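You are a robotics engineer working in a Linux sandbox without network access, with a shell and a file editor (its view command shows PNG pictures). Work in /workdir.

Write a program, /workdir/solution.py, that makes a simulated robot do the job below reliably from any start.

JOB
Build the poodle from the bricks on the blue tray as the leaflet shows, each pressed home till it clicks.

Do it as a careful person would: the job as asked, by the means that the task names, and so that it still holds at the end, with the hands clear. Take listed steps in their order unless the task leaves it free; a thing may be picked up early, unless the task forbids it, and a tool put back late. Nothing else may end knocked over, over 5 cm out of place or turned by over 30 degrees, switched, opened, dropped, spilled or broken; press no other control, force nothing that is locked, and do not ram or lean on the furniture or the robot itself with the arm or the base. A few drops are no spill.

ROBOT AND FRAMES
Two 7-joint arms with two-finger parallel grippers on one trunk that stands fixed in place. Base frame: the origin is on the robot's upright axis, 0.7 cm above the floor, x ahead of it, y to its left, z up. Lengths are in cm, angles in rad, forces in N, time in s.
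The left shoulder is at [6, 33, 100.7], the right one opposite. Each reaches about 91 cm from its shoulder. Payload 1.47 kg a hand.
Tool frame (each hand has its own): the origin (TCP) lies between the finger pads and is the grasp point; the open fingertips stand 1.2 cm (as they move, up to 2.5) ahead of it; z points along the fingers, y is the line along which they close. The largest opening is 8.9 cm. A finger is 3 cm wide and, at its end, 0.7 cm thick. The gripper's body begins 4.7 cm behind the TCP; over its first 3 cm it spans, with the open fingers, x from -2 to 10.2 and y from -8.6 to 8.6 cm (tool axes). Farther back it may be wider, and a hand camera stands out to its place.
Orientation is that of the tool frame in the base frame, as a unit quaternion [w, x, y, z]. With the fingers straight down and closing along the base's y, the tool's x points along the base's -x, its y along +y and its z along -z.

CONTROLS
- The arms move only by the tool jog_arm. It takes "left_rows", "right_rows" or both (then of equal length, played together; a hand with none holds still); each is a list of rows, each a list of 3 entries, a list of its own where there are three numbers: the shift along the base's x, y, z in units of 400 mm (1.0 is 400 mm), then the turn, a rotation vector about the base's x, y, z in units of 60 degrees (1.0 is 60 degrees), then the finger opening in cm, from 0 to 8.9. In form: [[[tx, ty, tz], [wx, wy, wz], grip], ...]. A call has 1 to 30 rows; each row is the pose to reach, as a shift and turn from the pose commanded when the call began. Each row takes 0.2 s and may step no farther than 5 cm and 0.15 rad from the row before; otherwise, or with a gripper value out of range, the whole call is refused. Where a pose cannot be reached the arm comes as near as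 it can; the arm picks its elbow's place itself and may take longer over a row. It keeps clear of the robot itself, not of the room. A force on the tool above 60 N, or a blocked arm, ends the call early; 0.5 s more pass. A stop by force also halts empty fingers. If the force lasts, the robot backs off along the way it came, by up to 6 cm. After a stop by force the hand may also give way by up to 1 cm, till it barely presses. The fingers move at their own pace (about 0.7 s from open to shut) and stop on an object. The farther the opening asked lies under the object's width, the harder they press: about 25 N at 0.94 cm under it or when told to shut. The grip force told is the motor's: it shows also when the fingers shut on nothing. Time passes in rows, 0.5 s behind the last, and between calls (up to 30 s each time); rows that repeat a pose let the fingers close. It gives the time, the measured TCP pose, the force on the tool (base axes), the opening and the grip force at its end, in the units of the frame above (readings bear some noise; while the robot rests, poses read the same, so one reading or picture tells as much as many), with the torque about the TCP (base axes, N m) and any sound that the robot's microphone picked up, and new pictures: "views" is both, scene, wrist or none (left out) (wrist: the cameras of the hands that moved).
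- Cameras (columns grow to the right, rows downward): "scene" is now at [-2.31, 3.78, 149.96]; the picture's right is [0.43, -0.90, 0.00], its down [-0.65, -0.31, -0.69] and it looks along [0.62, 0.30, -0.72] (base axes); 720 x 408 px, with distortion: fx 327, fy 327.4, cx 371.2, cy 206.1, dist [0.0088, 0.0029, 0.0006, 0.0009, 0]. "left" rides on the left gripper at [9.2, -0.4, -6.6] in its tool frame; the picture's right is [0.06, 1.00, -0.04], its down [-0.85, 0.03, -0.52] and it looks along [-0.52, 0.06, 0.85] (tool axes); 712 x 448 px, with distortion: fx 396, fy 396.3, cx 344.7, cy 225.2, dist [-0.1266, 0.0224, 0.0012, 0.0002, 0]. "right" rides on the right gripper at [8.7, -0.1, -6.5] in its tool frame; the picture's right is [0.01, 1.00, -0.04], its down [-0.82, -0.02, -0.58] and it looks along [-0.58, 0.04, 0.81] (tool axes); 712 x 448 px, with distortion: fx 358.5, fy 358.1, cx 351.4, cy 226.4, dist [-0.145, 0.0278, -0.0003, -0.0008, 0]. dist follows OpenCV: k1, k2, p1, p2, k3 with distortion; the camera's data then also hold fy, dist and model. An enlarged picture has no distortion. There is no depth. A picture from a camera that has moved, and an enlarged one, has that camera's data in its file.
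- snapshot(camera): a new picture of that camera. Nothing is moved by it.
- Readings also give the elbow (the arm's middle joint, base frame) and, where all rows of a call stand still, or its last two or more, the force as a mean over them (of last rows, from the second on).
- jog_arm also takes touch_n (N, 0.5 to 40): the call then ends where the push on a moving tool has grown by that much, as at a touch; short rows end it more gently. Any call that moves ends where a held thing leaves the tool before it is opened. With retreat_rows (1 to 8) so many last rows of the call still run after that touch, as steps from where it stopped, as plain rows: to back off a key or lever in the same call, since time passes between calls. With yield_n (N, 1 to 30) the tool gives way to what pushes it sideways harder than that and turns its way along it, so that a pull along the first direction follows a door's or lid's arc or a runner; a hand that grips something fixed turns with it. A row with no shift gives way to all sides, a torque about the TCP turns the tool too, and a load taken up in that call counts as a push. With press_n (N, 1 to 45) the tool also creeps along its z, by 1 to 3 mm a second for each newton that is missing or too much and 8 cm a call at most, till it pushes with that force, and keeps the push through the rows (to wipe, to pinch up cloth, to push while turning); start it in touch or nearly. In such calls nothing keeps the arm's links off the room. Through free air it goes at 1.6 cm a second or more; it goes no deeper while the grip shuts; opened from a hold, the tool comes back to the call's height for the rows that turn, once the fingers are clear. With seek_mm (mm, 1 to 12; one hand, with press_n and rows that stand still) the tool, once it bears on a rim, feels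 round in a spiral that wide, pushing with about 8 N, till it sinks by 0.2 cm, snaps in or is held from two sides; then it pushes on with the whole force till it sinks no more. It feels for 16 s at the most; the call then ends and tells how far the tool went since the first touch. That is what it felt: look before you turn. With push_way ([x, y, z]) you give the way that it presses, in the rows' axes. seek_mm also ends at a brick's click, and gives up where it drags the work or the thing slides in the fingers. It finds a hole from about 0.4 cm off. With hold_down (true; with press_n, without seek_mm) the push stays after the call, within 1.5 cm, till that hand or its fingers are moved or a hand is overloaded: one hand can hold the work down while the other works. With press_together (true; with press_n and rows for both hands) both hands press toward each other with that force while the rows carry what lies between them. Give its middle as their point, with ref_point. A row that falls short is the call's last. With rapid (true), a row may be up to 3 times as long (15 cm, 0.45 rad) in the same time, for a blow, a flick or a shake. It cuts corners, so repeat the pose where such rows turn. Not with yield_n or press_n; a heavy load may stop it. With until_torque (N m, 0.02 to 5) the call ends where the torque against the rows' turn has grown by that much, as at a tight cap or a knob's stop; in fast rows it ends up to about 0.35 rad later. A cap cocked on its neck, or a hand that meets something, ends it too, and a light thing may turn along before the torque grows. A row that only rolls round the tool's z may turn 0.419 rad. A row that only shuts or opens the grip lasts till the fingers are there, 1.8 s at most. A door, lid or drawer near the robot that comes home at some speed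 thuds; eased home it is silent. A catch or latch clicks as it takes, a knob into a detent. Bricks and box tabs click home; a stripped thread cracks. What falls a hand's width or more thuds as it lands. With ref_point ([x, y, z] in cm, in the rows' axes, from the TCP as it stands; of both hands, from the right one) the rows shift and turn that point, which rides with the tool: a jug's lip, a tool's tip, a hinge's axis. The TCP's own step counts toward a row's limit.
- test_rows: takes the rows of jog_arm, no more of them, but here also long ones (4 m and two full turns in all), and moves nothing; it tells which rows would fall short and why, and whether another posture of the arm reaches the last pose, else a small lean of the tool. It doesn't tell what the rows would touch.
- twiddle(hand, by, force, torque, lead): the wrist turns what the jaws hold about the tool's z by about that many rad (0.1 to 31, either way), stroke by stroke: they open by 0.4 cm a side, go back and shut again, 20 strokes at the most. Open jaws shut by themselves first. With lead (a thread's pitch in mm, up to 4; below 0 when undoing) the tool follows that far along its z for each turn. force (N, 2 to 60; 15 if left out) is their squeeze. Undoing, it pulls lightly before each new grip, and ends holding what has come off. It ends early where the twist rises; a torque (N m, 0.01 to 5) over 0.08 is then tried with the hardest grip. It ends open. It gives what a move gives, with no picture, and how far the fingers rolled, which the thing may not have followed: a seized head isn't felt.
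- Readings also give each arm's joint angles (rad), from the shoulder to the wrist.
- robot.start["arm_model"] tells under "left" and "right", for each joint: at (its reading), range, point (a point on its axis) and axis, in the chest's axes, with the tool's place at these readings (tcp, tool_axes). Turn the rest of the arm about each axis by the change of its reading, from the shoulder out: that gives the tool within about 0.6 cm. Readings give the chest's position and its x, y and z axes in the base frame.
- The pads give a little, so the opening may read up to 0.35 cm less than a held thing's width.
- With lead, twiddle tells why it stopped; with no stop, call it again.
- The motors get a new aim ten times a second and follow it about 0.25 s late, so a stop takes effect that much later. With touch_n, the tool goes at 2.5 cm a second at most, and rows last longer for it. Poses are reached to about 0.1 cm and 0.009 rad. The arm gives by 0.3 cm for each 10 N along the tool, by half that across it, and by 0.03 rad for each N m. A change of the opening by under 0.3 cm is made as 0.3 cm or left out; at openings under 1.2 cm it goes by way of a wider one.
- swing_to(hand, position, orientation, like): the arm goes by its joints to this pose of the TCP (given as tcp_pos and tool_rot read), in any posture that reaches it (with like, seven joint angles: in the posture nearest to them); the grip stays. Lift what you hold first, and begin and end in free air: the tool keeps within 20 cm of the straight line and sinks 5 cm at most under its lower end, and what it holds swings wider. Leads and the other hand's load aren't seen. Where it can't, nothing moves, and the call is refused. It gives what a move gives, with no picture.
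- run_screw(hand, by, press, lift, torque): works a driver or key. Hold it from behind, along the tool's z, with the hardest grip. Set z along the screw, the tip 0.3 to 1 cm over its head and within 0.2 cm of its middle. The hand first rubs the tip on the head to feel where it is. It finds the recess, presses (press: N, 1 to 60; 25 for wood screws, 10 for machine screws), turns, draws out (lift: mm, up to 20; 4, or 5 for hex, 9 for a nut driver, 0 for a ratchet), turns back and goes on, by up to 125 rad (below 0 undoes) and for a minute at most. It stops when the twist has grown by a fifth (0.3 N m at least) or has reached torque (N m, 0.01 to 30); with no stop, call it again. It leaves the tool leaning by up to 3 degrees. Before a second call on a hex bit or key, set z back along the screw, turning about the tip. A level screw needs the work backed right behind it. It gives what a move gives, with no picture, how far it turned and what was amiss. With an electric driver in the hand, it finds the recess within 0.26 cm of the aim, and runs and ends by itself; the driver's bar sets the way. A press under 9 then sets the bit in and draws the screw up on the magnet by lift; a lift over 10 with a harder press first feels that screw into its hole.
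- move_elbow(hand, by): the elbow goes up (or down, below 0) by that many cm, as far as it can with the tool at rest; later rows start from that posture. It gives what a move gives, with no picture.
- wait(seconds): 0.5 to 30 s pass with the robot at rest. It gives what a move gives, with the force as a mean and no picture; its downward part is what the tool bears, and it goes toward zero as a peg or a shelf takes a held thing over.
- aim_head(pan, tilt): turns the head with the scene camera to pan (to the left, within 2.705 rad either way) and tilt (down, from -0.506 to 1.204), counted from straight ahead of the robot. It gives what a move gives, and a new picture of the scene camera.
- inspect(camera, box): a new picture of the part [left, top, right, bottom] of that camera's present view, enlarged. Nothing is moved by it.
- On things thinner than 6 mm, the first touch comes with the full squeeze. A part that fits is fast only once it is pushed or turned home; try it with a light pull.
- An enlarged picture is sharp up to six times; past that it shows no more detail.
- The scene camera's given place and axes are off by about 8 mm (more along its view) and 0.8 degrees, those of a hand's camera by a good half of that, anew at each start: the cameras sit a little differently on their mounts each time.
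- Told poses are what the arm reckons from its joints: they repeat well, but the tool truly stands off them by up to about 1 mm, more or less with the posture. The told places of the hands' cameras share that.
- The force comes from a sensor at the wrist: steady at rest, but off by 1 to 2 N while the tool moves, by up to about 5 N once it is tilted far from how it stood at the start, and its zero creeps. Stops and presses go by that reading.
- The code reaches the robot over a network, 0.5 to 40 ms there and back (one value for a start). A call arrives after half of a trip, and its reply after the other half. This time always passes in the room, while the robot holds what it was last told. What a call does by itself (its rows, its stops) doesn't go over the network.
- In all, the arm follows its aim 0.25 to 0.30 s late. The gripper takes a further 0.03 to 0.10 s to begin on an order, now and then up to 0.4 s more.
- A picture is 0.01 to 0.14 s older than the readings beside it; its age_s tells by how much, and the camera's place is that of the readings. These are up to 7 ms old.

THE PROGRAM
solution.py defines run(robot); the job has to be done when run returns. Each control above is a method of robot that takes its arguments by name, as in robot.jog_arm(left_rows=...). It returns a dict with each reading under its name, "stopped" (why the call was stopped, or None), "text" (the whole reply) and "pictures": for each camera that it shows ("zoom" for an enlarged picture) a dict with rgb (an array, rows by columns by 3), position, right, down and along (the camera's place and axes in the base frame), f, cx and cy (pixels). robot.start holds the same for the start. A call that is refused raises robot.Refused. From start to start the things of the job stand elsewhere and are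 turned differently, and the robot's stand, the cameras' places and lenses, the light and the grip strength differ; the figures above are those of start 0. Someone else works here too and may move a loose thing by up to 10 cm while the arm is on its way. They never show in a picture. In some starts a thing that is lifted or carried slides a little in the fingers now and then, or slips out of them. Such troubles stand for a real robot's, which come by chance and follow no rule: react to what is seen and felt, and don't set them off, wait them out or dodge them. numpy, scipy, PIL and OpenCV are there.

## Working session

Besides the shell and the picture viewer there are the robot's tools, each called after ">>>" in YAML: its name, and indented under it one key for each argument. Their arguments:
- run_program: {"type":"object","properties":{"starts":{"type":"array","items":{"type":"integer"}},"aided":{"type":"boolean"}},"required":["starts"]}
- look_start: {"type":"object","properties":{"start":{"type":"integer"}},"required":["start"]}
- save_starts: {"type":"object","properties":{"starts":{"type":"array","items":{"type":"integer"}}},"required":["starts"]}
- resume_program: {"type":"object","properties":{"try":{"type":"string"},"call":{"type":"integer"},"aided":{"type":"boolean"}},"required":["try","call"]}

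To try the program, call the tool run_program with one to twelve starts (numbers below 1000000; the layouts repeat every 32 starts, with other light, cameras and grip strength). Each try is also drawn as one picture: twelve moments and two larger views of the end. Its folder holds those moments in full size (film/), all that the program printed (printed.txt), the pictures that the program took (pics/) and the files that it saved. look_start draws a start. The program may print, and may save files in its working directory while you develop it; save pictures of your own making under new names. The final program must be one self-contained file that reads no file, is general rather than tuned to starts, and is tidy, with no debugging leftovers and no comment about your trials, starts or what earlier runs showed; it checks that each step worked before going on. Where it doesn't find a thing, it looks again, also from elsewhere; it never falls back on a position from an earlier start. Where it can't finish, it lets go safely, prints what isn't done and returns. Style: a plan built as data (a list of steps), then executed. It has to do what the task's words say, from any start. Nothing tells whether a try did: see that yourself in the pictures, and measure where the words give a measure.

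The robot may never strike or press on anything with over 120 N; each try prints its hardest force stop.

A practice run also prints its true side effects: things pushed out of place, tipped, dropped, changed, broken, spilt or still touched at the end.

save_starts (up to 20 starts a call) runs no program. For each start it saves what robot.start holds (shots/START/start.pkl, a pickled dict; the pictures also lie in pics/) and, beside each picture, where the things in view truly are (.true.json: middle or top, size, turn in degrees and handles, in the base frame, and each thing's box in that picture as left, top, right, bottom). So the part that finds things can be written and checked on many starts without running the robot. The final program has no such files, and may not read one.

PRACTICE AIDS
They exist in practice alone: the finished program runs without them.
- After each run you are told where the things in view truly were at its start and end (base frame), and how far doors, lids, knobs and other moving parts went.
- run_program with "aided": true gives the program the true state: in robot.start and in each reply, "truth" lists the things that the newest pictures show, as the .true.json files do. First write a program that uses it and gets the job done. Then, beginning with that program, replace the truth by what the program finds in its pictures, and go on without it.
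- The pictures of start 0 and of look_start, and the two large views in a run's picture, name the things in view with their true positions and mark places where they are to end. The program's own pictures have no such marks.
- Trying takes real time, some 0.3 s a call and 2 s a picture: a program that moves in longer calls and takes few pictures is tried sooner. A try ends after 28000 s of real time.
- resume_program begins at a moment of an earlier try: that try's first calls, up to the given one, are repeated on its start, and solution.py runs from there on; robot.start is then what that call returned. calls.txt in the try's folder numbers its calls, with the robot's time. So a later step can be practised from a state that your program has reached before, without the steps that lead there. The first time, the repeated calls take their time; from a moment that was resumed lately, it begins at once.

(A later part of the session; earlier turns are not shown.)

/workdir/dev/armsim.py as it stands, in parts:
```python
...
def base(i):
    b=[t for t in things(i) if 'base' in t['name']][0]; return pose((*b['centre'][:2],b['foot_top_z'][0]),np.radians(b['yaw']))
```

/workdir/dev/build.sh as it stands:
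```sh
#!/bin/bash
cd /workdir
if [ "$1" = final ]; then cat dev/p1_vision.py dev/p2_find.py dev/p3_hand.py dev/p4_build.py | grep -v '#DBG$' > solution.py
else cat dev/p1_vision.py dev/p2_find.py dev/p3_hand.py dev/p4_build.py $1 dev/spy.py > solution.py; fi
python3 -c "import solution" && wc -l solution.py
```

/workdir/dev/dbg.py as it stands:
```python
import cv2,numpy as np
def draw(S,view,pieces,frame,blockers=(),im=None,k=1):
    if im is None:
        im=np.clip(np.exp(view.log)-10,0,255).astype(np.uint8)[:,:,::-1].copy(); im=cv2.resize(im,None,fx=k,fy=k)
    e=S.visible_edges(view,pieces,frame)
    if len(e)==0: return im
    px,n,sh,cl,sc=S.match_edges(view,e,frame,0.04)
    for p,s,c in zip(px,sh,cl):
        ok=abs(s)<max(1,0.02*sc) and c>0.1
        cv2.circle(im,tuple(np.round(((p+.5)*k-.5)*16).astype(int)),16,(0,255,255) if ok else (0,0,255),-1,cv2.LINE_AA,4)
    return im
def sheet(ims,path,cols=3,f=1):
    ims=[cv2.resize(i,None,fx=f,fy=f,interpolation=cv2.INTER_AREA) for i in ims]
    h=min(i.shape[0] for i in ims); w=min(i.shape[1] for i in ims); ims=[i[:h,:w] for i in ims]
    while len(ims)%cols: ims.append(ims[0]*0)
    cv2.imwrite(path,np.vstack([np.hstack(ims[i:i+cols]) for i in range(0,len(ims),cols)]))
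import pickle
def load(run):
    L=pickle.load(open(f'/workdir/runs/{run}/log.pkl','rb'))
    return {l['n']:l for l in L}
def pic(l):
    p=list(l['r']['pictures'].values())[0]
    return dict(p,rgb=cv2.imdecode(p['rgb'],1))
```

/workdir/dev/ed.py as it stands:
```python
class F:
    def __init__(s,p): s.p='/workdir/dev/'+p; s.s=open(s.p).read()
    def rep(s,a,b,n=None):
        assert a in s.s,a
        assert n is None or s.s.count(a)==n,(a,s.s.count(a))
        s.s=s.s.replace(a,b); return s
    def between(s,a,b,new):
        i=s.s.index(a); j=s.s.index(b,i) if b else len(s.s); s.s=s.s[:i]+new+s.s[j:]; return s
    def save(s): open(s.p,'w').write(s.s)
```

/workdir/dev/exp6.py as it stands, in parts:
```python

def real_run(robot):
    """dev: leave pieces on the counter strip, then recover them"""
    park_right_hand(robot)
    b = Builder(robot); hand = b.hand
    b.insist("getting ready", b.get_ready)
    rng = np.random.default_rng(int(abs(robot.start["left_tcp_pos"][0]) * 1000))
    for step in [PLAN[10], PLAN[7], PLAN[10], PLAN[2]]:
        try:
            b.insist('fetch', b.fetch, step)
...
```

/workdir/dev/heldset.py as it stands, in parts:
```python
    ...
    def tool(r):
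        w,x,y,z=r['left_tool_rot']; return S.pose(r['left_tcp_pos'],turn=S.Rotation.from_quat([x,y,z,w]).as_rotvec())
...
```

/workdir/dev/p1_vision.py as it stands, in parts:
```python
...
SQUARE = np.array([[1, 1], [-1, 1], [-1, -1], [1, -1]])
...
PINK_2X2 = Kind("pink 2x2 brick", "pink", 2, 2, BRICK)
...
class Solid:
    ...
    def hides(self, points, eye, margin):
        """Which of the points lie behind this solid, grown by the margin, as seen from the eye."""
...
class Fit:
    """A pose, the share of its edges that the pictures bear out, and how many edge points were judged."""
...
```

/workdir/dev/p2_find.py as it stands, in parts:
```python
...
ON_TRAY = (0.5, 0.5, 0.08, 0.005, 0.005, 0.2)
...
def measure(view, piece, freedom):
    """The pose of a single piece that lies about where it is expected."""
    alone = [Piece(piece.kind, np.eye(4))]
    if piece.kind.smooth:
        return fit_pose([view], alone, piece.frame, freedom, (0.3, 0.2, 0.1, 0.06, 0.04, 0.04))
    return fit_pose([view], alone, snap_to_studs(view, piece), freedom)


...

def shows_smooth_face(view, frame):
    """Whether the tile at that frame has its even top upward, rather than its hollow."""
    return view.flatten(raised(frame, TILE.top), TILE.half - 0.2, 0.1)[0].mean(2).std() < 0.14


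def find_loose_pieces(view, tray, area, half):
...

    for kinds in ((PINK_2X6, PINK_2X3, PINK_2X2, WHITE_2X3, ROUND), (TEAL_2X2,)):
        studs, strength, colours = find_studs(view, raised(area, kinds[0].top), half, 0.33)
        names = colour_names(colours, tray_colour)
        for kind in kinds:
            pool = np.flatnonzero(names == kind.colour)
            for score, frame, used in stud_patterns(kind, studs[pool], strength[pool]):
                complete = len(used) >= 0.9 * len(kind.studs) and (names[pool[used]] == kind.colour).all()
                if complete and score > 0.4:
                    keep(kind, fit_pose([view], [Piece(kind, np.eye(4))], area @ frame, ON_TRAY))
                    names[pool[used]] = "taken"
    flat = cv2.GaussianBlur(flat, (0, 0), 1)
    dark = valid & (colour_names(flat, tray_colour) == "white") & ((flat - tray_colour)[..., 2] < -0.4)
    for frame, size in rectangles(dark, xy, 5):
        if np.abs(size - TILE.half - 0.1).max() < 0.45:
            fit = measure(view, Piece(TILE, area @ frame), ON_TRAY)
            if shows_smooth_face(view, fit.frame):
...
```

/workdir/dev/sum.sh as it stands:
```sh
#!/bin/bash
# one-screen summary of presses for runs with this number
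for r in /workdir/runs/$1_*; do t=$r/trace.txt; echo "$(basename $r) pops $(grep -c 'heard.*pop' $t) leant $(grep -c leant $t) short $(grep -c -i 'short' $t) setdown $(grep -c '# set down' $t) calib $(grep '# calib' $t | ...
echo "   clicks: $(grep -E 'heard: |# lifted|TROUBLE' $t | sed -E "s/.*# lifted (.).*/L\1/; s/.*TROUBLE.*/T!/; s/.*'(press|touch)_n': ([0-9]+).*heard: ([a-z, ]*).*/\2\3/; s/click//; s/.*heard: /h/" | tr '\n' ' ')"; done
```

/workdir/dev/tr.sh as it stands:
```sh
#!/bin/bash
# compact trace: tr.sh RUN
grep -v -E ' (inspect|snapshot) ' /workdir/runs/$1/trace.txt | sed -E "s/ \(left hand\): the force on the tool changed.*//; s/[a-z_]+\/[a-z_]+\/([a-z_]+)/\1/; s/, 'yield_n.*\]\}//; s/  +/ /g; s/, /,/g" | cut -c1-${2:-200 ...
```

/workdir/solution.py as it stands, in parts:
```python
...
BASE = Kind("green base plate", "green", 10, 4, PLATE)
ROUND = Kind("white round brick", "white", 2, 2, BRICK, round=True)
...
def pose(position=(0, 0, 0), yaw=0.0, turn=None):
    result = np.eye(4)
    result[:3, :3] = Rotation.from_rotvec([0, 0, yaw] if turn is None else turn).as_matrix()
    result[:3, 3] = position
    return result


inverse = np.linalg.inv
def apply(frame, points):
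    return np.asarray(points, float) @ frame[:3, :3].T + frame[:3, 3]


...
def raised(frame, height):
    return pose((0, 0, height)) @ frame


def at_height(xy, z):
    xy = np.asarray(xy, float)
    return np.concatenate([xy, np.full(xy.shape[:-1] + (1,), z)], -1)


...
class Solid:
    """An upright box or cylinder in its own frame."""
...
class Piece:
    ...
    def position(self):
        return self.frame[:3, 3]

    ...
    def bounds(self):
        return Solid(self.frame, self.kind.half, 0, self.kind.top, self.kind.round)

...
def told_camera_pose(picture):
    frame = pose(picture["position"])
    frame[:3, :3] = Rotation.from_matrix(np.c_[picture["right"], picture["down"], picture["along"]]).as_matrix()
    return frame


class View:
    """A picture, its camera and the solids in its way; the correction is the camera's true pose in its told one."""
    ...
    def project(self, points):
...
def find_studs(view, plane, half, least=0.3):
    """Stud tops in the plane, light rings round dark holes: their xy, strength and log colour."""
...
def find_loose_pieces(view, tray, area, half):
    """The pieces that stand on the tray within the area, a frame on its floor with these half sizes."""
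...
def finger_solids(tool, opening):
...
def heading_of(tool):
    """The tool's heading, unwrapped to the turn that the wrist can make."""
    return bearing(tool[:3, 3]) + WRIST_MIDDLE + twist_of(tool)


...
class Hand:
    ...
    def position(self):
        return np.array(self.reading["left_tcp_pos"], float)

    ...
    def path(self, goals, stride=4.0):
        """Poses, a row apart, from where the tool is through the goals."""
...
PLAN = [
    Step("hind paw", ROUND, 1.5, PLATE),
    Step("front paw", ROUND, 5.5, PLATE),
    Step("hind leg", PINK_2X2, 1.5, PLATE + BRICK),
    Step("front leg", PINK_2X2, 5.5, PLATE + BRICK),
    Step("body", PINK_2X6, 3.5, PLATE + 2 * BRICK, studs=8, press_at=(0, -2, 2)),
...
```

>>> run_program:
  starts: [352,355,358,361,364,381]
  aided: true

```text
start 352: the program ran to its end; ended at 362 s after 275 calls; force stops 0; side effects: none; picture: runs/050_start352/film.png
truly, at the start (base frame, cm): white round brick middle [55.6, 46.9, 90.9], turned -125.0 degrees; white round brick middle [48.9, 8.8, 90.9], turned -25.0 degrees; pink two-by-two brick middle [64.2, 14.4, 90.9], turned 15.0 degrees; pink two-by-two brick middle [55.4, 12.4, 90.9], turned -133.0 degrees; pink two-by-six brick middle [61.5, 25.1, 90.9], turned 175.0 degrees; white two-by-three brick middle [59.7, 38.6, 90.9], turned -109.0 degrees; white round brick middle [46.3, 45.5, 90.9], turned -29.0 degrees; teal two-by-two building plate middle [64.1, 8.8, 90.2], turned 148.0 degrees; pink two-by-three brick middle [62.8, 46.3, 90.9], turned -149.0 degrees; black one-by-two building tile middle [39.0, 45.8, 90.0], turned -59.0 degrees; white round brick middle [41.8, 8.0, 90.9], turned -72.0 degrees; red ring middle [61.6, -10.2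, 100.2], turned -43.0 degrees; orange ring middle [61.6, -10.2, 98.1], turned -43.0 degrees; yellow ring middle [61.6, -10.2, 95.9], turned -43.0 degrees; green ring middle [61.6, -10.2, 93.8], turned -43.0 degrees; green base plate middle [45.0, 25.8, 90.2], turned -85.0 degrees
truly, at the end (base frame, cm): white round brick middle [45.4, 24.6, 101.8], turned 6.0 degrees; white round brick middle [44.8, 31.0, 91.5], turned 6.0 degrees; pink two-by-two brick middle [44.8, 31.0, 93.4], turned 6.0 degrees; pink two-by-two brick middle [45.4, 24.6, 93.5], turned -174.0 degrees; pink two-by-six brick middle [45.1, 27.8, 95.4], turned -84.0 degrees; white two-by-three brick middle [45.3, 25.4, 97.3], turned -84.0 degrees; white round brick middle [44.8, 31.0, 97.3], turned 96.0 degrees; teal two-by-two building plate middle [45.4, 24.6, 98.6], turned -174.0 degrees; pink two-by-three brick middle [45.5, 23.8, 99.9], turned -84.0 degrees; black one-by-two building tile middle [45.6, 22.2, 100.9], turned 6.0 degrees; white round brick middle [45.4, 24.6, 91.5], turned 6.0 degrees; green base plate middle [45.3, 26.2, 90.2], turned -84.0 degrees; blue play tray middle [53.0, 26.7, 89.9], turned -85.0 degrees; red ring middle [61.6, -10.2, 100.2], turned -43.0 degrees; orange ring middle [61.6, -10.2, 98.1], turned -43.0 degrees; yellow ring middle [61.6, -10.2, 95.9], turned -43.0 degrees
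truly, parts that move: top drawer slides from 0 (shut) to 400 (open) mm: 40.5 at the start, 40.5 to 40.5 on the way, 40.5 at the end
All pieces are in place.

start 355: the program ran to its end; ended at 397 s after 300 calls; force stops 0; side effects: none; picture: runs/050_start355/film.png
truly, at the start (base frame, cm): white round brick middle [61.7, 34.6, 91.9], turned 13.0 degrees; white round brick middle [47.0, 1.2, 91.9], turned 65.0 degrees; pink two-by-two brick middle [61.1, 4.1, 91.9], turned -20.0 degrees; pink two-by-two brick middle [54.6, -1.7, 91.9], turned -61.0 degrees; pink two-by-six brick middle [64.4, 14.6, 91.9], turned 146.0 degrees; white two-by-three brick middle [67.6, 26.4, 91.9], turned 42.0 degrees; white round brick middle [56.2, 35.9, 91.9], turned 9.0 degrees; teal two-by-two building plate middle [63.5, -4.3, 91.3], turned 134.0 degrees; pink two-by-three brick middle [71.3, 33.3, 91.9], turned 122.0 degrees; black one-by-two building tile middle [47.8, 38.1, 91.1], turned -96.0 degrees; white round brick middle [40.8, 1.1, 91.9], turned 114.0 degrees; toy box middle [56.2, -69.6, 105.0], turned -102.0 degrees; green base plate middle [48.1, 17.1, 91.3], turned -102.0 degrees; red ring middle [44.2, -18.5, 101.3], turned -159.0 degrees; orange ring middle [44.2, -18.5, 99.1], turned -159.0 degrees; yellow ring middle [44.2, -18.5, 97.0], turned -159.0 degrees
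truly, at the end (base frame, cm): white round brick middle [48.2, 22.3, 98.3], turned 78.0 degrees; white round brick middle [48.2, 22.3, 92.5], turned 79.0 degrees; pink two-by-two brick middle [48.2, 22.3, 94.5], turned -11.0 degrees; pink two-by-two brick middle [46.9, 16.1, 94.5], turned -101.0 degrees; pink two-by-six brick middle [47.5, 19.2, 96.4], turned 79.0 degrees; white two-by-three brick middle [47.0, 16.8, 98.3], turned 79.0 degrees; white round brick middle [46.9, 16.0, 102.8], turned 78.0 degrees; teal two-by-two building plate middle [46.9, 16.1, 99.6], turned 79.0 degrees; pink two-by-three brick middle [46.7, 15.3, 100.9], turned -101.0 degrees; black one-by-two building tile middle [46.4, 13.7, 101.9], turned -11.0 degrees; white round brick middle [46.9, 16.1, 92.5], turned 79.0 degrees; toy box middle [56.2, -69.6, 105.0], turned -102.0 degrees; green base plate middle [47.2, 17.6, 91.3], turned -101.0 degrees; red ring middle [44.2, -18.5, 101.3], turned -159.0 degrees; orange ring middle [44.2, -18.5, 99.1], turned -159.0 degrees; blue play tray middle [56.0, 15.7, 90.9], turned -102.0 degrees
truly, parts that move: top drawer slides from 0 (shut) to 400 (open) mm: 69.8 at the start, 69.8 to 69.8 on the way, 69.8 at the end
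All pieces are in place.

start 358: the program ran to its end; ended at 434 s after 326 calls; force stops 0; side effects: none; picture: runs/050_start358/film.png
truly, at the start (base frame, cm): white round brick middle [51.0, 38.8, 91.3], turned 16.0 degrees; white round brick middle [45.9, 2.6, 91.3], turned 172.0 degrees; pink two-by-two brick middle [56.8, 7.1, 91.3], turned -87.0 degrees; pink two-by-two brick middle [51.7, 5.3, 91.3], turned -147.0 degrees; pink two-by-six brick middle [57.8, 20.0, 91.3], turned -75.0 degrees; white two-by-three brick middle [62.0, 27.2, 91.3], turned -59.0 degrees; white round brick middle [46.3, 37.4, 91.3], turned 63.0 degrees; teal two-by-two building plate middle [58.0, -1.6, 90.6], turned 13.0 degrees; pink two-by-three brick middle [60.8, 35.8, 91.3], turned -8.0 degrees; black one-by-two building tile middle [37.8, 40.1, 90.4], turned -91.0 degrees; white round brick middle [37.3, 3.1, 91.3], turned -167.0 degrees; green base plate middle [41.8, 18.7, 90.6], turned -92.0 degrees; blue play tray middle [49.9, 18.6, 90.3], turned -92.0 degrees; red ring middle [50.8, -24.0, 100.5], turned -88.0 degrees; orange ring middle [50.8, -24.0, 98.4], turned -88.0 degrees; yellow ring middle [50.8, -24.0, 96.3], turned -88.0 degrees
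truly, at the end (base frame, cm): white round brick middle [40.8, 24.0, 97.7], turned 89.0 degrees; white round brick middle [40.8, 24.0, 91.9], turned 179.0 degrees; pink two-by-two brick middle [40.7, 17.6, 93.8], turned -91.0 degrees; pink two-by-two brick middle [40.8, 24.0, 93.8], turned -91.0 degrees; pink two-by-six brick middle [40.8, 20.8, 95.8], turned -91.0 degrees; white two-by-three brick middle [40.7, 18.4, 97.7], turned -91.0 degrees; white round brick middle [40.7, 17.6, 102.2], turned -1.0 degrees; teal two-by-two building plate middle [40.7, 17.6, 99.0], turned -1.0 degrees; pink two-by-three brick middle [40.7, 16.8, 100.2], turned -91.0 degrees; black one-by-two building tile middle [40.7, 15.2, 101.3], turned -1.0 degrees; white round brick middle [40.7, 17.6, 91.9], turned 179.0 degrees; red ring middle [50.8, -24.0, 100.5], turned -88.0 degrees; orange ring middle [50.8, -24.0, 98.4], turned -88.0 degrees; green base plate middle [40.7, 19.2, 90.6], turned -91.0 degrees; yellow ring middle [50.8, -24.0, 96.3], turned -88.0 degrees; green ring middle [50.8, -24.0, 94.2], turned -88.0 degrees
truly, parts that move: top drawer slides from 0 (shut) to 400 (open) mm: 42.8 at the start, 42.8 to 42.8 on the way, 42.8 at the end
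nose: the black 1x2 tile is no longer where it was
nose: a joint came undone and is pressed again
All pieces are in place.

start 361: the program ran to its end; ended at 408 s after 312 calls; force stops 0; side effects: none; picture: runs/050_start361/film.png
truly, at the start (base frame, cm): white round brick middle [51.5, 57.8, 91.6], turned -149.0 degrees; white round brick middle [51.9, 19.5, 91.6], turned -110.0 degrees; pink two-by-two brick middle [64.7, 30.9, 91.6], turned 68.0 degrees; pink two-by-two brick middle [59.5, 20.9, 91.6], turned -81.0 degrees; pink two-by-six brick middle [61.2, 38.3, 91.6], turned 83.0 degrees; white two-by-three brick middle [58.4, 57.8, 91.6], turned 51.0 degrees; white round brick middle [46.2, 58.1, 91.6], turned 34.0 degrees; teal two-by-two building plate middle [64.4, 23.6, 90.9], turned 25.0 degrees; pink two-by-three brick middle [62.2, 51.4, 91.6], turned 108.0 degrees; black one-by-two building tile middle [37.0, 55.6, 90.7], turned 108.0 degrees; white round brick middle [44.8, 18.0, 91.6], turned -130.0 degrees; red ring middle [55.7, -1.2, 100.2], turned -69.0 degrees; orange ring middle [55.7, -1.2, 98.2], turned -69.0 degrees; yellow ring middle [55.7, -1.2, 96.2], turned -69.0 degrees; green ring middle [55.7, -1.2, 94.2], turned -69.0 degrees; green base plate middle [45.5, 35.5, 90.9], turned -80.0 degrees
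truly, at the end (base frame, cm): white round brick middle [44.2, 40.0, 98.0], turned -80.0 degrees; white round brick middle [44.2, 40.0, 92.2], turned -79.0 degrees; pink two-by-two brick middle [45.4, 33.7, 94.1], turned 10.0 degrees; pink two-by-two brick middle [44.2, 40.0, 94.1], turned -79.0 degrees; pink two-by-six brick middle [44.8, 36.9, 96.0], turned 100.0 degrees; white two-by-three brick middle [45.2, 34.5, 98.0], turned 100.0 degrees; white round brick middle [45.3, 33.7, 102.4], turned -170.0 degrees; teal two-by-two building plate middle [45.4, 33.7, 99.2], turned 10.0 degrees; pink two-by-three brick middle [45.5, 32.9, 100.5], turned 100.0 degrees; black one-by-two building tile middle [45.8, 31.4, 101.6], turned -169.0 degrees; white round brick middle [45.4, 33.7, 92.2], turned -170.0 degrees; green base plate middle [45.1, 35.3, 90.9], turned -80.0 degrees; blue play tray middle [53.4, 37.1, 90.6], turned -80.0 degrees; red ring middle [55.7, -1.2, 100.2], turned -69.0 degrees; orange ring middle [55.7, -1.2, 98.2], turned -69.0 degrees
truly, parts that move: top drawer slides from 0 (shut) to 400 (open) mm: 0 at the start, 0 to 0 on the way, 0 at the end
front paw: the white round brick is no longer where it was
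All pieces are in place.

start 364: the program ran to its end; ended at 578 s after 430 calls; force stops 0; side effects: none; picture: runs/050_start364/film.png
truly, at the start (base frame, cm): white round brick middle [65.3, 42.0, 90.7], turned -57.0 degrees; white round brick middle [53.2, 3.1, 90.7], turned -79.0 degrees; pink two-by-two brick middle [67.8, 8.0, 90.7], turned -53.0 degrees; pink two-by-two brick middle [62.0, 1.5, 90.7], turned 43.0 degrees; pink two-by-six brick middle [69.6, 17.5, 90.7], turned -17.0 degrees; white two-by-three brick middle [74.3, 29.8, 90.7], turned 58.0 degrees; white round brick middle [60.5, 39.7, 90.7], turned 99.0 degrees; teal two-by-two building plate middle [69.7, 3.2, 90.1], turned -149.0 degrees; pink two-by-three brick middle [72.6, 38.1, 90.7], turned -120.0 degrees; black one-by-two building tile middle [51.8, 41.4, 89.9], turned -85.0 degrees; white round brick middle [45.6, 5.3, 90.7], turned -80.0 degrees; red ring middle [60.2, -14.8, 99.5], turned -49.0 degrees; orange ring middle [60.2, -14.8, 97.5], turned -49.0 degrees; yellow ring middle [60.2, -14.8, 95.5], turned -49.0 degrees; green ring middle [60.2, -14.8, 93.4], turned -49.0 degrees; blue ring middle [60.2, -14.8, 91.4], turned -49.0 degrees
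truly, at the end (base frame, cm): white round brick middle [54.3, 25.0, 97.1], turned 82.0 degrees; white round brick middle [54.3, 25.0, 91.4], turned -98.0 degrees; pink two-by-two brick middle [54.3, 25.0, 93.3], turned -98.0 degrees; pink two-by-two brick middle [53.4, 18.7, 93.3], turned 82.0 degrees; pink two-by-six brick middle [53.9, 21.8, 95.2], turned 82.0 degrees; white two-by-three brick middle [53.5, 19.5, 97.1], turned 82.0 degrees; white round brick middle [53.4, 18.7, 91.4], turned 82.0 degrees; teal two-by-two building plate middle [53.4, 18.7, 98.4], turned 172.0 degrees; pink two-by-three brick middle [53.3, 17.9, 99.7], turned -98.0 degrees; black one-by-two building tile middle [53.1, 16.3, 100.7], turned -8.0 degrees; white round brick middle [53.4, 18.7, 101.6], turned -8.0 degrees; green base plate middle [53.7, 20.3, 90.1], turned -98.0 degrees; blue play tray middle [61.8, 19.5, 89.7], turned -98.0 degrees; red ring middle [60.2, -14.8, 99.5], turned -49.0 degrees; orange ring middle [60.2, -14.8, 97.5], turned -49.0 degrees; yellow ring middle [60.2, -14.8, 95.5], turned -49.0 degrees
truly, parts that move: top drawer slides from 0 (shut) to 400 (open) mm: 0 at the start, 0 to 0 on the way, 0 at the end
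front paw: the white round brick is no longer where it was
front leg: the pink 2x2 brick is no longer where it was
front leg: the pink 2x2 brick is no longer where it was
front leg: the pink 2x2 brick is no longer where it was
All pieces are in place.

start 381: the program ran to its end; ended at 470 s after 356 calls; force stops 0; side effects: none; picture: runs/050_start381/film.png
truly, at the start (base frame, cm): white round brick middle [64.1, 31.3, 91.5], turned -106.0 degrees; white round brick middle [52.7, -3.2, 91.5], turned 29.0 degrees; pink two-by-two brick middle [68.6, 2.6, 91.5], turned 59.0 degrees; pink two-by-two brick middle [57.8, -3.1, 91.5], turned -79.0 degrees; pink two-by-six brick middle [70.2, 13.7, 91.5], turned 15.0 degrees; white two-by-three brick middle [72.2, 30.7, 91.5], turned -79.0 degrees; white round brick middle [55.7, 34.7, 91.5], turned 104.0 degrees; teal two-by-two building plate middle [66.5, -6.4, 90.9], turned 52.0 degrees; pink two-by-three brick middle [70.7, 22.9, 91.5], turned 31.0 degrees; black one-by-two building tile middle [48.7, 35.6, 90.6], turned -62.0 degrees; white round brick middle [44.0, -1.1, 91.5], turned 33.0 degrees; green base plate middle [50.9, 14.1, 90.9], turned -96.0 degrees; red ring middle [53.9, -26.9, 100.2], turned -79.0 degrees; orange ring middle [53.9, -26.9, 98.2], turned -79.0 degrees; blue play tray middle [59.0, 13.4, 90.5], turned -96.0 degrees; yellow ring middle [53.9, -26.9, 96.2], turned -79.0 degrees
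truly, at the end (base frame, cm): white round brick middle [49.9, 11.9, 92.1], turned 175.0 degrees; white round brick middle [50.4, 18.3, 92.1], turned 85.0 degrees; pink two-by-two brick middle [49.9, 11.9, 94.1], turned -5.0 degrees; pink two-by-two brick middle [50.4, 18.3, 94.1], turned -95.0 degrees; pink two-by-six brick middle [50.1, 15.1, 96.0], turned 85.0 degrees; white two-by-three brick middle [49.9, 12.7, 97.9], turned 85.0 degrees; white round brick middle [50.4, 18.3, 97.9], turned -95.0 degrees; teal two-by-two building plate middle [49.9, 11.9, 99.2], turned -5.0 degrees; pink two-by-three brick middle [49.8, 11.1, 100.5], turned 85.0 degrees; black one-by-two building tile middle [49.6, 9.6, 101.5], turned -5.0 degrees; white round brick middle [49.8, 11.9, 102.4], turned 85.0 degrees; green base plate middle [50.0, 13.5, 90.9], turned -95.0 degrees; red ring middle [53.9, -26.9, 100.2], turned -79.0 degrees; orange ring middle [53.9, -26.9, 98.2], turned -79.0 degrees; blue play tray middle [59.0, 13.5, 90.5], turned -96.0 degrees; yellow ring middle [53.9, -26.9, 96.2], turned -79.0 degrees
truly, parts that move: top drawer slides from 0 (shut) to 400 (open) mm: 73.5 at the start, 73.5 to 73.5 on the way, 73.5 at the end
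All pieces are in place.
```

```bash
cd /workdir; sed -i 's/^def real_run/def run/' dev/exp6.py; dev/sum.sh 050; dev/tr.sh 050_start364 170 | sed -n '/===== front leg/,/===== body/p' | grep -E '#' | head -50; dev/tr.sh 050_start358 150 | sed -n '/===== nose/,$p' | grep -E 'heard|seated|tamped|pressed|touch '
```

```text
050_start352 pops 0 leant 0 short 11 setdown 0 calib 1.738  maxseat 0.067 minsup held 0.773 model 0.86 above 0.767
   clicks: 13 13 13 13 15 13 LF 15 13 LF 13 2 6 
050_start355 pops 0 leant 0 short 11 setdown 0 calib 0.801  maxseat 0.414 minsup held 0.696 model 0.797 above 0.812
   clicks: 13 13 LF LF LF 13 13 44 13 15 13 28 13 6 
050_start358 pops 1 leant 0 short 11 setdown 0 calib 1.016  maxseat 0.288 minsup held 0.644 model 0.873 above 0.0
   clicks: 13 13 28 LF 13 LT 44 13 42 13 13 13 T! 6 hpop'] 3 
050_start361 pops 0 leant 0 short 11 setdown 0 calib 1.59  maxseat 0.3 minsup held 0.714 model 0.881 above 0.004
   clicks: 15 T! 13 28 13 44 13 42 2 2 28 10 
050_start364 pops 0 leant 0 short 11 setdown 0 calib 1.267  maxseat 0.343 minsup held 0.708 model 0.846 above 0.0
   clicks: 15 T! 13 LF LF 2 T! T! T! 28 LT 44 13 42 13 15 15 6 
050_start381 pops 0 leant 0 short 11 setdown 0 calib 1.603  maxseat 0.303 minsup held 0.74 model 0.871 above 0.816
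   clicks: 28 28 28 15 LF LT 44 15 42 2 LF 28 28 10 
 # ===== front leg
 # scan [('pink 2x3 brick',[68.8,17.7,89.5])]
 # elbow -0.736 2.655 [27.23,16.611,113.593]
 # close [72.602,16.232,91.132] 3.569000005722046
 # fallen [72.629,16.509,90.7] tilt 0.251 0.753 623
 # TROUBLE the pink 2x2 brick is no longer where it was
 # model [53.67,20.39,89.53,0.2,0.1,-98.2] change [-0.07,0.01,-0.02,-0.1,0.1,0.0] 0.946
 # ===== front leg
 # scan [('white round brick',[45.7,5.2,89.5])]
 # scan [('pink 2x6 brick',[69.6,17.4,89.4]),('teal 2x2 plate',[69.8,3.1,89.5])]
 # scan [('pink 2x6 brick',[69.7,17.4,89.4]),('pink 2x3 brick',[72.6,38.0,89.4]),('white 2x3 brick',[74.4,29.7,89.4])]
 # scan [('white round brick',[65.3,42.1,89.5]),('black 1x2 tile',[51.8,41.4,89.5])]
 # scan []
 # scan [('pink 2x6 brick',[69.6,17.4,89.4]),('white 2x3 brick',[74.4,29.7,89.4]),('teal 2x2 plate',[69.8,3.1,89.5])]
 # scan [('pink 2x3 brick',[72.7,38.1,89.5]),('pink 2x2 brick',[66.6,18.4,89.5]),('white round brick',[65.3,42.0,89.5])]
 # scan [('pink 2x3 brick',[68.8,17.7,89.5])]
 # close [72.654,16.629,91.132] 3.561000108718872
 # fallen [72.634,16.519,90.68] tilt 0.2 0.674 622
 # TROUBLE the pink 2x2 brick is no longer where it was
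 # model [53.66,20.36,89.51,0.2,0.1,-98.2] change [0.03,-0.0,-0.02,-0.0,0.0,-0.0] 0.938
 # ===== front leg
 # scan [('white round brick',[45.7,5.2,89.5])]
 # scan [('pink 2x6 brick',[69.6,17.4,89.4]),('teal 2x2 plate',[69.7,3.1,89.5])]
 # scan [('pink 2x6 brick',[69.7,17.4,89.4]),('pink 2x3 brick',[72.6,38.0,89.4]),('white 2x3 brick',[74.4,29.7,89.4])]
 # scan [('white round brick',[65.3,42.0,89.5]),('black 1x2 tile',[51.8,41.4,89.5])]
 # scan []
 # scan [('pink 2x6 brick',[69.6,17.4,89.4]),('white 2x3 brick',[74.4,29.8,89.4]),('teal 2x2 plate',[69.8,3.1,89.5])]
 # scan [('pink 2x3 brick',[72.7,38.1,89.4]),('pink 2x2 brick',[66.6,18.4,89.5]),('white round brick',[65.3,42.0,89.5])]
 # scan [('pink 2x3 brick',[68.8,17.7,89.5])]
 # close [72.654,16.629,91.132] 3.5460000038146973
 # fallen [72.618,16.521,90.71] tilt 0.255 0.698 620
 # TROUBLE the pink 2x2 brick is no longer where it was
 # model [53.69,20.33,89.51,0.2,0.1,-98.2] change [0.02,0.03,-0.01,0.0,0.0,-0.0] 0.938
 # ===== front leg
 # scan [('white round brick',[45.6,5.2,89.5])]
 # scan [('pink 2x6 brick',[69.6,17.5,89.4]),('teal 2x2 plate',[69.7,3.1,89.5])]
 # scan [('pink 2x6 brick',[69.7,17.4,89.4]),('pink 2x3 brick',[72.6,38.0,89.4]),('white 2x3 brick',[74.4,29.7,89.4])]
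 # scan [('white round brick',[65.3,42.0,89.5]),('black 1x2 tile',[51.7,41.4,89.5])]
 # scan []
 # scan [('pink 2x6 brick',[69.6,17.5,89.4]),('white 2x3 brick',[74.4,29.8,89.4]),('teal 2x2 plate',[69.8,3.2,89.6])]
 # scan [('pink 2x6 brick',[69.6,17.5,89.5]),('pink 2x2 brick',[62.0,1.4,89.5]),('teal 2x2 plate',[69.8,3.2,89.5])]
 # scan [('pink 2x2 brick',[62.0,1.4,89.4])]
 # grasp [0.0,0.0,-3.26,0.0,0.0,0.0] cost 0.068 twist 0.723 over -4.495
 # elbow -4.455 2.618 [22.873,13.712,115.829]
 # above [0.0,-0.03,0.05,0.1,-0.1,0.1] 0.866
 # stopped short by 0.013
 # held [0.1,0.03,-3.27,0.0,-0.3,0.2] change [0.04,0.03,0.02,0.0,-0.2,0.2] 0.742
 # model [53.62,20.33,89.54,0.3,-0.0,-98.2] change [0.01,-0.07,0.04,0.1,-0.0,-0.0] 0.944
 # held [0.09,0.04,-3.26,0.1,-0.3,0.4] change [-0.01,0.01,0.01,0.1,0.0,0.1] 0.763
 # touch [0.017,-0.058,0.336]
 # touch [-0.004,-0.003,0.258]
294 389.6 push_down {'press_n': 6.8 d=[-0.06,0.03,0.0] g=0.0 p [40.87,15.59,103.64] F [-0.9,0.2,6.0] w 3.15 ['heard: click']
 # pressed [-0.064,-0.003,-0.022]
296 392.3 let_go d=[0.0,0.0,0.0] g=4.0 p [40.92,15.57,103.61] F [0.1,0.2,0.4] w 4.11 ['heard: pop']
 # seated [0.02,-0.09,-0.04,-0.0,-0.0,-0.2] 1.0 0.103
301 398.8 tamp {'touch_n': 3} d=[0.03,-0.02,-2.49] g=0.0 p [40.81,14.56,104.08] F [0.1,0.3,0.4] w 0.0 ['heard: click',"stopped in row 10
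 # tamped [0.004,-0.021,-0.026] {'click': 2,'pop': 1}
 # tamped [-0.016,0.039,-0.006] {'click': 2,'pop': 1}
 # tamped [-0.04,0.021,-0.054] {'click': 2,'pop': 1}
```

```bash
cd /workdir; grep -B1 '# scan' runs/050_start364/trace.txt | grep -v '^--' | cut -c1-150 | paste - - | awk '{$2="";$3="";$4="";print}' | sed -n '1,26p' | cut -c1-170; cat dev/t10.py
```

```text
24    # scan [('white round brick', [45.6, 5.2, 89.5]), ('white round brick', [53.3, 3.0, 89.5])]
26    # scan [('pink 2x6 brick', [69.6, 17.5, 89.4]), ('pink 2x2 brick', [67.9, 7.9, 89.4]), ('teal 2x2 plate', [69.8, 3.1, 89.5])]
28    # scan [('pink 2x6 brick', [69.7, 17.4, 89.4]), ('pink 2x3 brick', [72.6, 38.0, 89.4]), ('white 2x3 brick', [74.4, 29.7, 89.4])]
30    # scan [('white round brick', [60.5, 39.8, 89.5]), ('white round brick', [65.3, 42.1, 89.5]), ('black 1x2 tile', [51.8, 41.4, 89.5])]
32    # scan []
34    # scan [('pink 2x6 brick', [69.6, 17.5, 89.5]), ('pink 2x2 brick', [67.9, 7.9, 89.5]), ('white 2x3 brick', [74.4, 29.8, 89.4]), ('teal 2x2 plate',
36    # scan [('pink 2x6 brick', [69.6, 17.6, 89.5]), ('pink 2x2 brick', [62.0, 1.5, 89.6]), ('pink 2x2 brick', [67.9, 8.0, 89.5]), ('white round brick',
39    # scan [('white round brick', [53.3, 3.0, 89.5])]
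59    # scan [('white round brick', [60.5, 39.7, 89.5])]
69    # scan [('white round brick', [45.7, 5.2, 89.5])]
71    # scan [('pink 2x6 brick', [69.6, 17.4, 89.4]), ('pink 2x2 brick', [67.9, 7.8, 89.4]), ('teal 2x2 plate', [69.8, 3.1, 89.5])]
73    # scan [('pink 2x6 brick', [69.7, 17.4, 89.4]), ('pink 2x3 brick', [72.6, 38.0, 89.4]), ('white 2x3 brick', [74.4, 29.7, 89.4])]
75    # scan [('white round brick', [60.2, 30.6, 89.5]), ('white round brick', [65.3, 42.0, 89.5]), ('black 1x2 tile', [51.8, 41.4, 89.5])]
77    # scan [('white round brick', [60.1, 30.6, 89.5])]
79    # scan [('pink 2x6 brick', [69.6, 17.4, 89.5]), ('pink 2x2 brick', [67.9, 7.9, 89.5]), ('white 2x3 brick', [74.4, 29.8, 89.4]), ('white round brick
81    # scan [('pink 2x3 brick', [72.7, 38.0, 89.5]), ('pink 2x2 brick', [66.6, 18.3, 89.5]), ('white round brick', [60.2, 30.4, 89.5]), ('white round br
83    # scan [('white round brick', [60.1, 30.5, 89.5])]
102    # scan [('pink 2x2 brick', [67.9, 7.8, 89.5])]
144    # scan [('pink 2x3 brick', [68.8, 17.7, 89.5])]
161    # scan [('white round brick', [45.7, 5.2, 89.5])]
163    # scan [('pink 2x6 brick', [69.6, 17.4, 89.4]), ('teal 2x2 plate', [69.8, 3.1, 89.5])]
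165    # scan [('pink 2x6 brick', [69.7, 17.4, 89.4]), ('pink 2x3 brick', [72.6, 38.0, 89.4]), ('white 2x3 brick', [74.4, 29.7, 89.4])]
167    # scan [('white round brick', [65.3, 42.1, 89.5]), ('black 1x2 tile', [51.8, 41.4, 89.5])]
169    # scan []
171    # scan [('pink 2x6 brick', [69.6, 17.4, 89.4]), ('white 2x3 brick', [74.4, 29.7, 89.4]), ('teal 2x2 plate', [69.8, 3.1, 89.5])]
173    # scan [('pink 2x3 brick', [72.7, 38.1, 89.5]), ('pink 2x2 brick', [66.6, 18.4, 89.5]), ('white round brick', [65.3, 42.0, 89.5])]
# replays all 'scan' pictures of the given runs through find_loose_pieces; lists tints and differences from the trace
import sys,re; sys.path.insert(0,'/workdir/dev'); sys.path.insert(0,'/workdir')
from dbg import *
from solution import *
import solution
from collections import defaultdict
np.set_printoptions(suppress=True,linewidth=150,precision=2)
def frame(r):
    w,x,y,z=r['left_tool_rot']; return pose(r['left_tcp_pos'],turn=Rotation.from_quat([x,y,z,w]).as_rotvec())
def P6(v): return pose(v[:3],turn=np.radians(v[3:]))
T=defaultdict(list); SUP=defaultdict(list)
for run in sys.argv[1:]:
    M=load(run); st=M[0]['r']; mount=inverse(frame(st))@told_camera_pose(st['pictures']['left'])
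    for line in open(f'/workdir/runs/{run}/trace.txt'):
        if line[0].isdigit(): n=int(line.split()[0]); continue
        v=re.findall(r'\[[^\]]*\]',line)
        if '# calib' in line: c=eval(v[0]); corr=pose(c[:3],turn=c[3:6])
        if '# tray [' in line: tray=Solid(P6(eval(v[0])),np.array(eval(v[1])),-50,50)
        if '# scan' in line and 'look_closely' in M[n]['who']:
            old=eval(line.split('scan')[1]); view=View(pic(M[n]),corr); tool=view.told@inverse(mount)
            p=apply(tool,(0,0,14)); area=pose((*p[:2],tray.frame[2,3]))
            f=find_loose_pieces(view,tray,area,np.array([9,9]),finger_solids(tool,6))
            if len(f)<len(old) or not old: print(run,n,old,[q.kind.name for q in f])
            flat,valid,xy=view.flatten(area,(8,8),.1); tc=np.median(flat[valid&(tray.distance(apply(area,at_height(xy,0)))<0)],0)
            for q in f:
                SUP[q.kind.colour].append(measure(view,q,ON_TRAY,finger_solids(tool,6)).support)
                if not q.kind.smooth:
                    xy,s,c=find_studs(view,q.frame@pose((0,0,q.kind.top)),q.kind.half+.3,.45); T[q.kind.colour]+=list(np.c_[tint_of(c-tc),s])
for k,v in T.items(): print(k,len(v),np.percentile(v,[0,2,50,98,100],axis=0).T.tolist().__repr__()[:0],*np.percentile(v,[0,2,50,98,100],axis=0).T)
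for k,v in SUP.items(): print(k,np.percentile(v,[0,5,50]))
```

```bash
cd /workdir; cat > dev/replay.py <<'E'
# rebuilds the arguments of each scan of a dev run
import sys,re,json; sys.path[:0]=['/workdir','/workdir/dev']
import dbg, numpy as np, cv2
import solution as S
from solution import *
def frame(r):
    w,x,y,z=r['left_tool_rot']; return pose(r['left_tcp_pos'],turn=Rotation.from_quat([x,y,z,w]).as_rotvec())
def P6(v): return pose(v[:3],turn=np.radians(v[3:]))
def scans(run):
    M=dbg.load(run); st=M[0]['r']; mount=inverse(frame(st))@told_camera_pose(st['pictures']['left']); k=0; tray=None
    for line in open(f'/workdir/runs/{run}/trace.txt'):
        if line[0].isdigit(): n=int(line.split()[0]); continue
        v=re.findall(r'\[[^\]]*\]',line)
        if '# calib' in line: c=eval(v[0]); corr=pose(c[:3],turn=c[3:6]); base=pose((*c[6:8],float(line.split()[-2])),c[8])
        if '# tray [' in line: tray=Solid(P6(eval(v[0])),np.array(eval(v[1])),-.1,.8)
        if '# model [' in line: base=P6(eval(v[0]))
        if '=====' in line: k=[s.part for s in PLAN].index(line.split('===== ')[1].strip())
        if '# scan' in line:
            view=View(dbg.pic(M[n]),corr); tool=view.told@inverse(mount); close='look_closely' in M[n]['who']
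            model=[Piece(BASE,base)]+[Piece(s.kind,base@s.seat) for s in PLAN[:k]]
            view.blockers=[p.bounds() for p in model]+finger_solids(tool,6 if close else 8.88)
            if close:
                t=(tool[2,3]-tray.frame[2,3])/-tool[2,2]; area=pose(apply(tool,(0,0,t)),heading_of(tool)); half=np.full(2,9.1)
            else:
                q=tray.half/2; best=None
                for part in ((-1,-1),(1,-1),(1,1),(-1,1),(-1,0),(1,0),(0,.6),(0,-1)):
                    a=tray.frame@pose((*(q-.5)*part,0)); p=apply(a,(-.3*(q[0]-.5)*part[0],-4,28)); d=np.linalg.norm(p-tool[:3,3])
                    if best is None or d<best[0]: best=d,a
                area=best[1]; half=q+(9,8)
            yield dict(n=n,view=view,tray=tray,area=area,half=half,close=close,old=eval(line.split('scan')[1]),truth=M[n]['r'].get('truth'),model=model)
E
python3 - <<'E'
import sys; sys.path[:0]=['/workdir/dev']
from replay import *
ims=[]
for s in scans('050_start364'):
    if s['n'] in (26,34,81,144):
        v=s['view']; im=np.clip(np.exp(v.log)-10,0,255).astype(np.uint8)[:,:,::-1].copy()
        pl=raised(s['area'],ROUND.top); xy,st,c=find_studs(v,pl,s['half'],.25)
        for p,a in zip(v.project(apply(pl,at_height(xy,0))),st):
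            cv2.putText(im,'%d'%(a*100),tuple(np.int32(p+(3,-3))),0,.35,(0,255,255) if a>.33 else (0,0,255),1)
        print(s['n'],[(p.kind.name,p.position.round(1)) for p in find_loose_pieces(v,s['tray'],s['area'],s['half'])])
        ims.append(im)
dbg.sheet(ims,'/workdir/dev/a.png',2)
E
```

```text
26 [('pink 2x6 brick', array([69.6, 17.5, 89.4])), ('pink 2x2 brick', array([67.9,  7.9, 89.4])), ('teal 2x2 plate', array([69.8,  3.1, 89.5]))]
34 [('pink 2x6 brick', array([69.6, 17.5, 89.5])), ('pink 2x2 brick', array([67.9,  7.9, 89.5])), ('white 2x3 brick', array([74.4, 29.8, 89.4])), ('teal 2x2 plate', array([69.8,  3.2, 89.5]))]
81 [('pink 2x3 brick', array([72.7, 38. , 89.4])), ('pink 2x2 brick', array([66.6, 18.3, 89.5])), ('white round brick', array([60.2, 30.4, 89.5])), ('white round brick', array([65.3, 41.9, 89.5]))]
144 [('pink 2x3 brick', array([68.8, 17.7, 89.5]))]
```

View /workdir/dev/a.png

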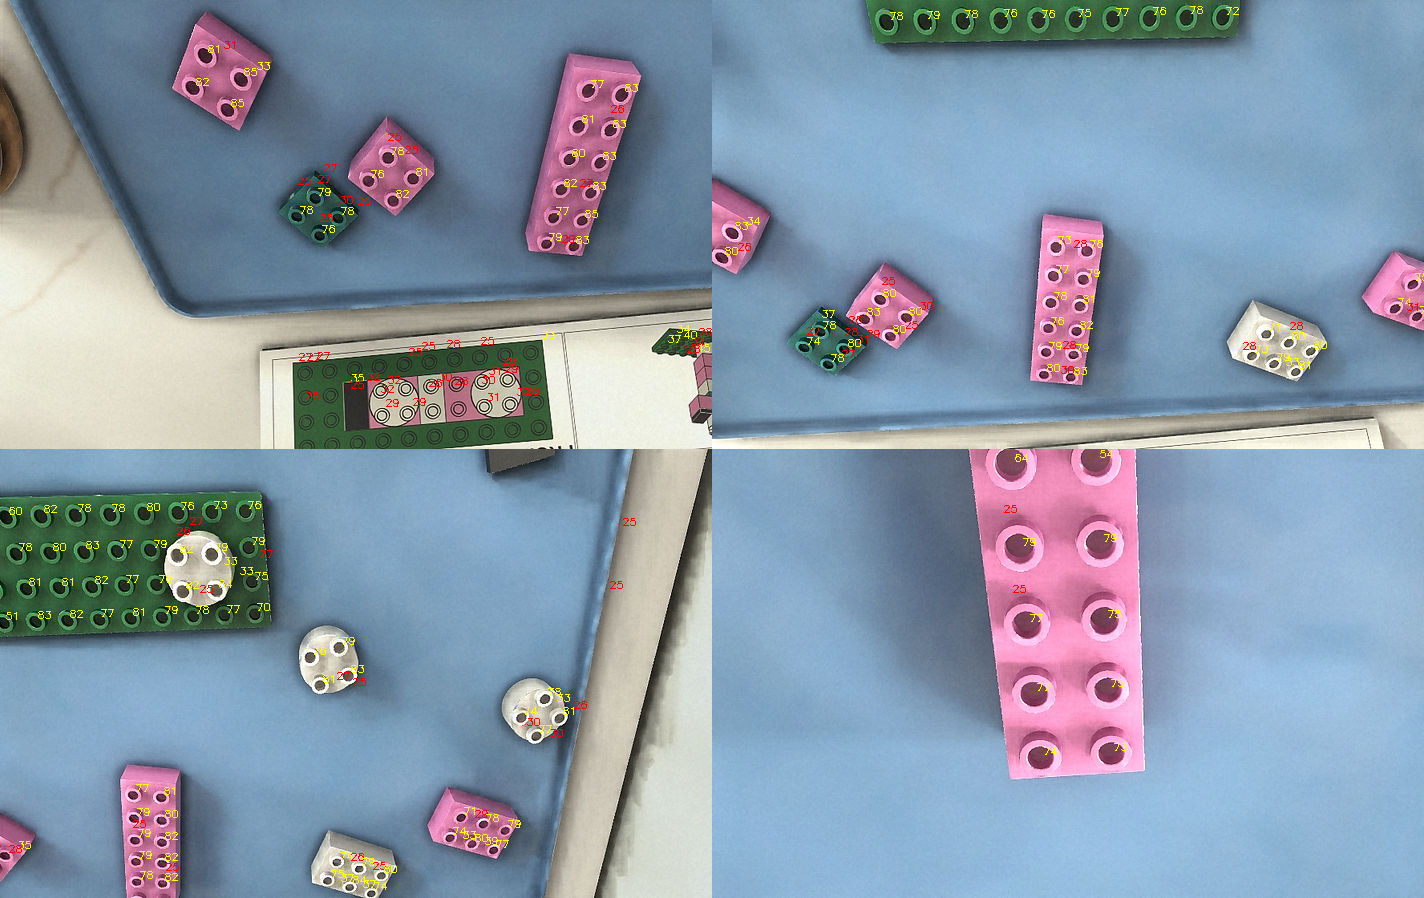

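```bash
cd /workdir; python3 - <<'E'
import sys; sys.path[:0]=['/workdir/dev']
from replay import *
for s in scans('050_start364'):
    if s['n'] in (24,26):
        v=s['view']; f=pose((62.0,1.5,89.5),np.radians(43))
        fit=measure(v,Piece(PINK_2X2,f),ON_TRAY)
        o=apply(fit.frame, at_height((PINK_2X2.half + 0.7) * SQUARE, PINK_2X2.top))
        print(s['n'],fit.support,v.project(o).round(),[b.hides(o,v.eye,.1).any() for b in v.blockers], apply(inverse(s['area']),o)[:,:2].round(1).tolist(), s['half'], apply(inverse(s['tray'].frame),f[:3,3]))
E
```

```text
24 0.9375 [[364. 422.]
 [297. 395.]
 [269. 446.]
 [334. 470.]] [np.False_, np.False_, np.False_, np.False_, np.False_] [[2.0, 10.1], [5.5, 7.2], [8.4, 10.8], [4.9, 13.7]] [22.108  16.5045] [17.76877479  2.39982132 -0.03      ]
26 0.9808429118773946 [[286.  71.]
 [181.  -2.]
 [148.  95.]
 [245. 155.]] [np.False_, np.False_, np.False_, np.False_, np.False_] [[2.1, -5.9], [5.6, -8.8], [8.5, -5.2], [5.0, -2.3]] [22.108  16.5045] [17.76877479  2.39982132 -0.03      ]
```

```bash
cd /workdir/dev; python3 - <<'E'
from ed import F
F('p2_find.py').rep('''def shows_smooth_face(''','''def runs_on(kind, frame, studs):
    """Whether the piece's pattern of studs runs on beyond it, as that of a part of a longer brick does."""
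    grown = replace(kind, columns=kind.columns + 2, rows=kind.rows + 2)
    gaps = apply(frame, at_height(grown.studs, 0))[:, None, :2] - studs
    return (np.linalg.norm(gaps, axis=2) < 0.25).sum() >= len(kind.studs) + 2


def shows_smooth_face(''',1).rep('if complete and score > 0.4:','if complete and score > 0.4 and not runs_on(kind, frame, studs):',1).save()
E
cd ..; dev/build.sh dev/exp6.py; nproc; cat > dev/t24.py <<'E'
from replay import *
import glob, os
from multiprocessing import Pool
real=S.runs_on
def one(run):
    out=[]; cnt=0
    try:
        for s in scans(run):
            cnt+=1; hit=[]
            def spy(k,f,st):
                r=real(k,f,st); hit.append(r); return r
            S.runs_on=spy
            keepfit=S.fit_pose; S.fit_pose=lambda v,p,g,*a,**k: Fit(g,1)
            new=find_loose_pieces(s['view'],s['tray'],s['area'],s['half']); S.fit_pose=keepfit
            if any(hit):
                lost=[o for o in s['old'] if 'tile' not in o[0] and not any(p.kind.name==o[0] and np.linalg.norm(p.position-o[1])<.6 for p in new)]
                if lost: out.append(f"{run} {s['n']} {'close' if s['close'] else ''} lost {lost}")
    except Exception as e: out.append(f'{run} ERR {e!r}')
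    return cnt,out
runs=sorted(os.path.basename(os.path.dirname(p)) for p in glob.glob('/workdir/runs/0[125][0-9]_*/log.pkl') if int(p.split('/')[-2][:3]) in (18,19,20,21,50))
with Pool(4) as P: R=P.map(one,runs,1)
print(sum(r[0] for r in R))
for r in R:
    for l in r[1]: print(l)
E
cd dev; time timeout 560 python3 t24.py
```

```text
1742 solution.py
2
2490
020_start145 412  lost [('pink 2x3 brick', [55.0, 0.9, 90.5])]
021_start171 61  lost [('pink 2x3 brick', [59.5, 20.8, 89.4])]
050_start364 81  lost [('pink 2x2 brick', [66.6, 18.3, 89.5])]
050_start364 144 close lost [('pink 2x3 brick', [68.8, 17.7, 89.5])]
050_start364 173  lost [('pink 2x2 brick', [66.6, 18.4, 89.5])]
050_start364 176 close lost [('pink 2x3 brick', [68.8, 17.7, 89.5])]
050_start364 204  lost [('pink 2x2 brick', [66.6, 18.4, 89.5])]
050_start364 207 close lost [('pink 2x3 brick', [68.8, 17.7, 89.5])]
real	7m56.319s
user	14m30.594s
sys	0m59.408s
```

```bash
cd /workdir; for a in "020_start145 412" "021_start171 61"; do set -- $a; echo $1; grep '# scan' runs/$1/trace.txt | grep -oE "'pink 2x[36] brick', \[[^]]*\]" | awk '{printf "%s %.0f %.0f\n",$2,substr($4,2),$5}' | sort | uniq -c; grep -A1 "^$2 " runs/$1/trace.txt | cut -c1-220; awk -v n=$2 '/=====/{s=$0} /# model/{m=$0} $1==n{print s; print m}' runs/$1/trace.txt | cut -c1-80; done; tail -45 solution.py | head -5; grep -c INJECT solution.py
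```

```text
020_start145
      1 2x3 55 1
      6 2x3 68 21
     18 2x3 69 21
      2 2x6 57 1
      1 2x6 59 12
      1 2x6 59 13
      2 2x6 67 8
412 None survey/scan/look inspect   
   # scan [('pink 2x3 brick', [55.0, 0.9, 90.5]), ('white round brick', [62.1, 30.9, 90.5])]
   # ===== body
   # model [49.64, 14.32, 90.52, -0.2, 0.3, -102.8] change [0.04, 0.03, 0.01, -0
021_start171
      1 2x3 60 21
      6 2x3 65 40
      7 2x6 62 20
61 None survey/scan/look inspect   
   # scan [('pink 2x3 brick', [59.5, 20.8, 89.4]), ('pink 2x3 brick', [64.8, 39.8, 89.4]), ('white round brick', [58.4, 44.8, 89.4]), ('white round brick', [52.6, 43.6, 89.4])]
   # ===== hind paw
   # model [44.21, 24.1, 89.41, -0.0, 0.2, -99.0] change [-0.03, -0.02, -0.02, -
        say('INJECT', step.part, six(inverse(b.tray.frame) @ f), f[:3, 3])
        b.start_afresh()
        n = robot.n
        def recover():
            b.take_stock()
1
```

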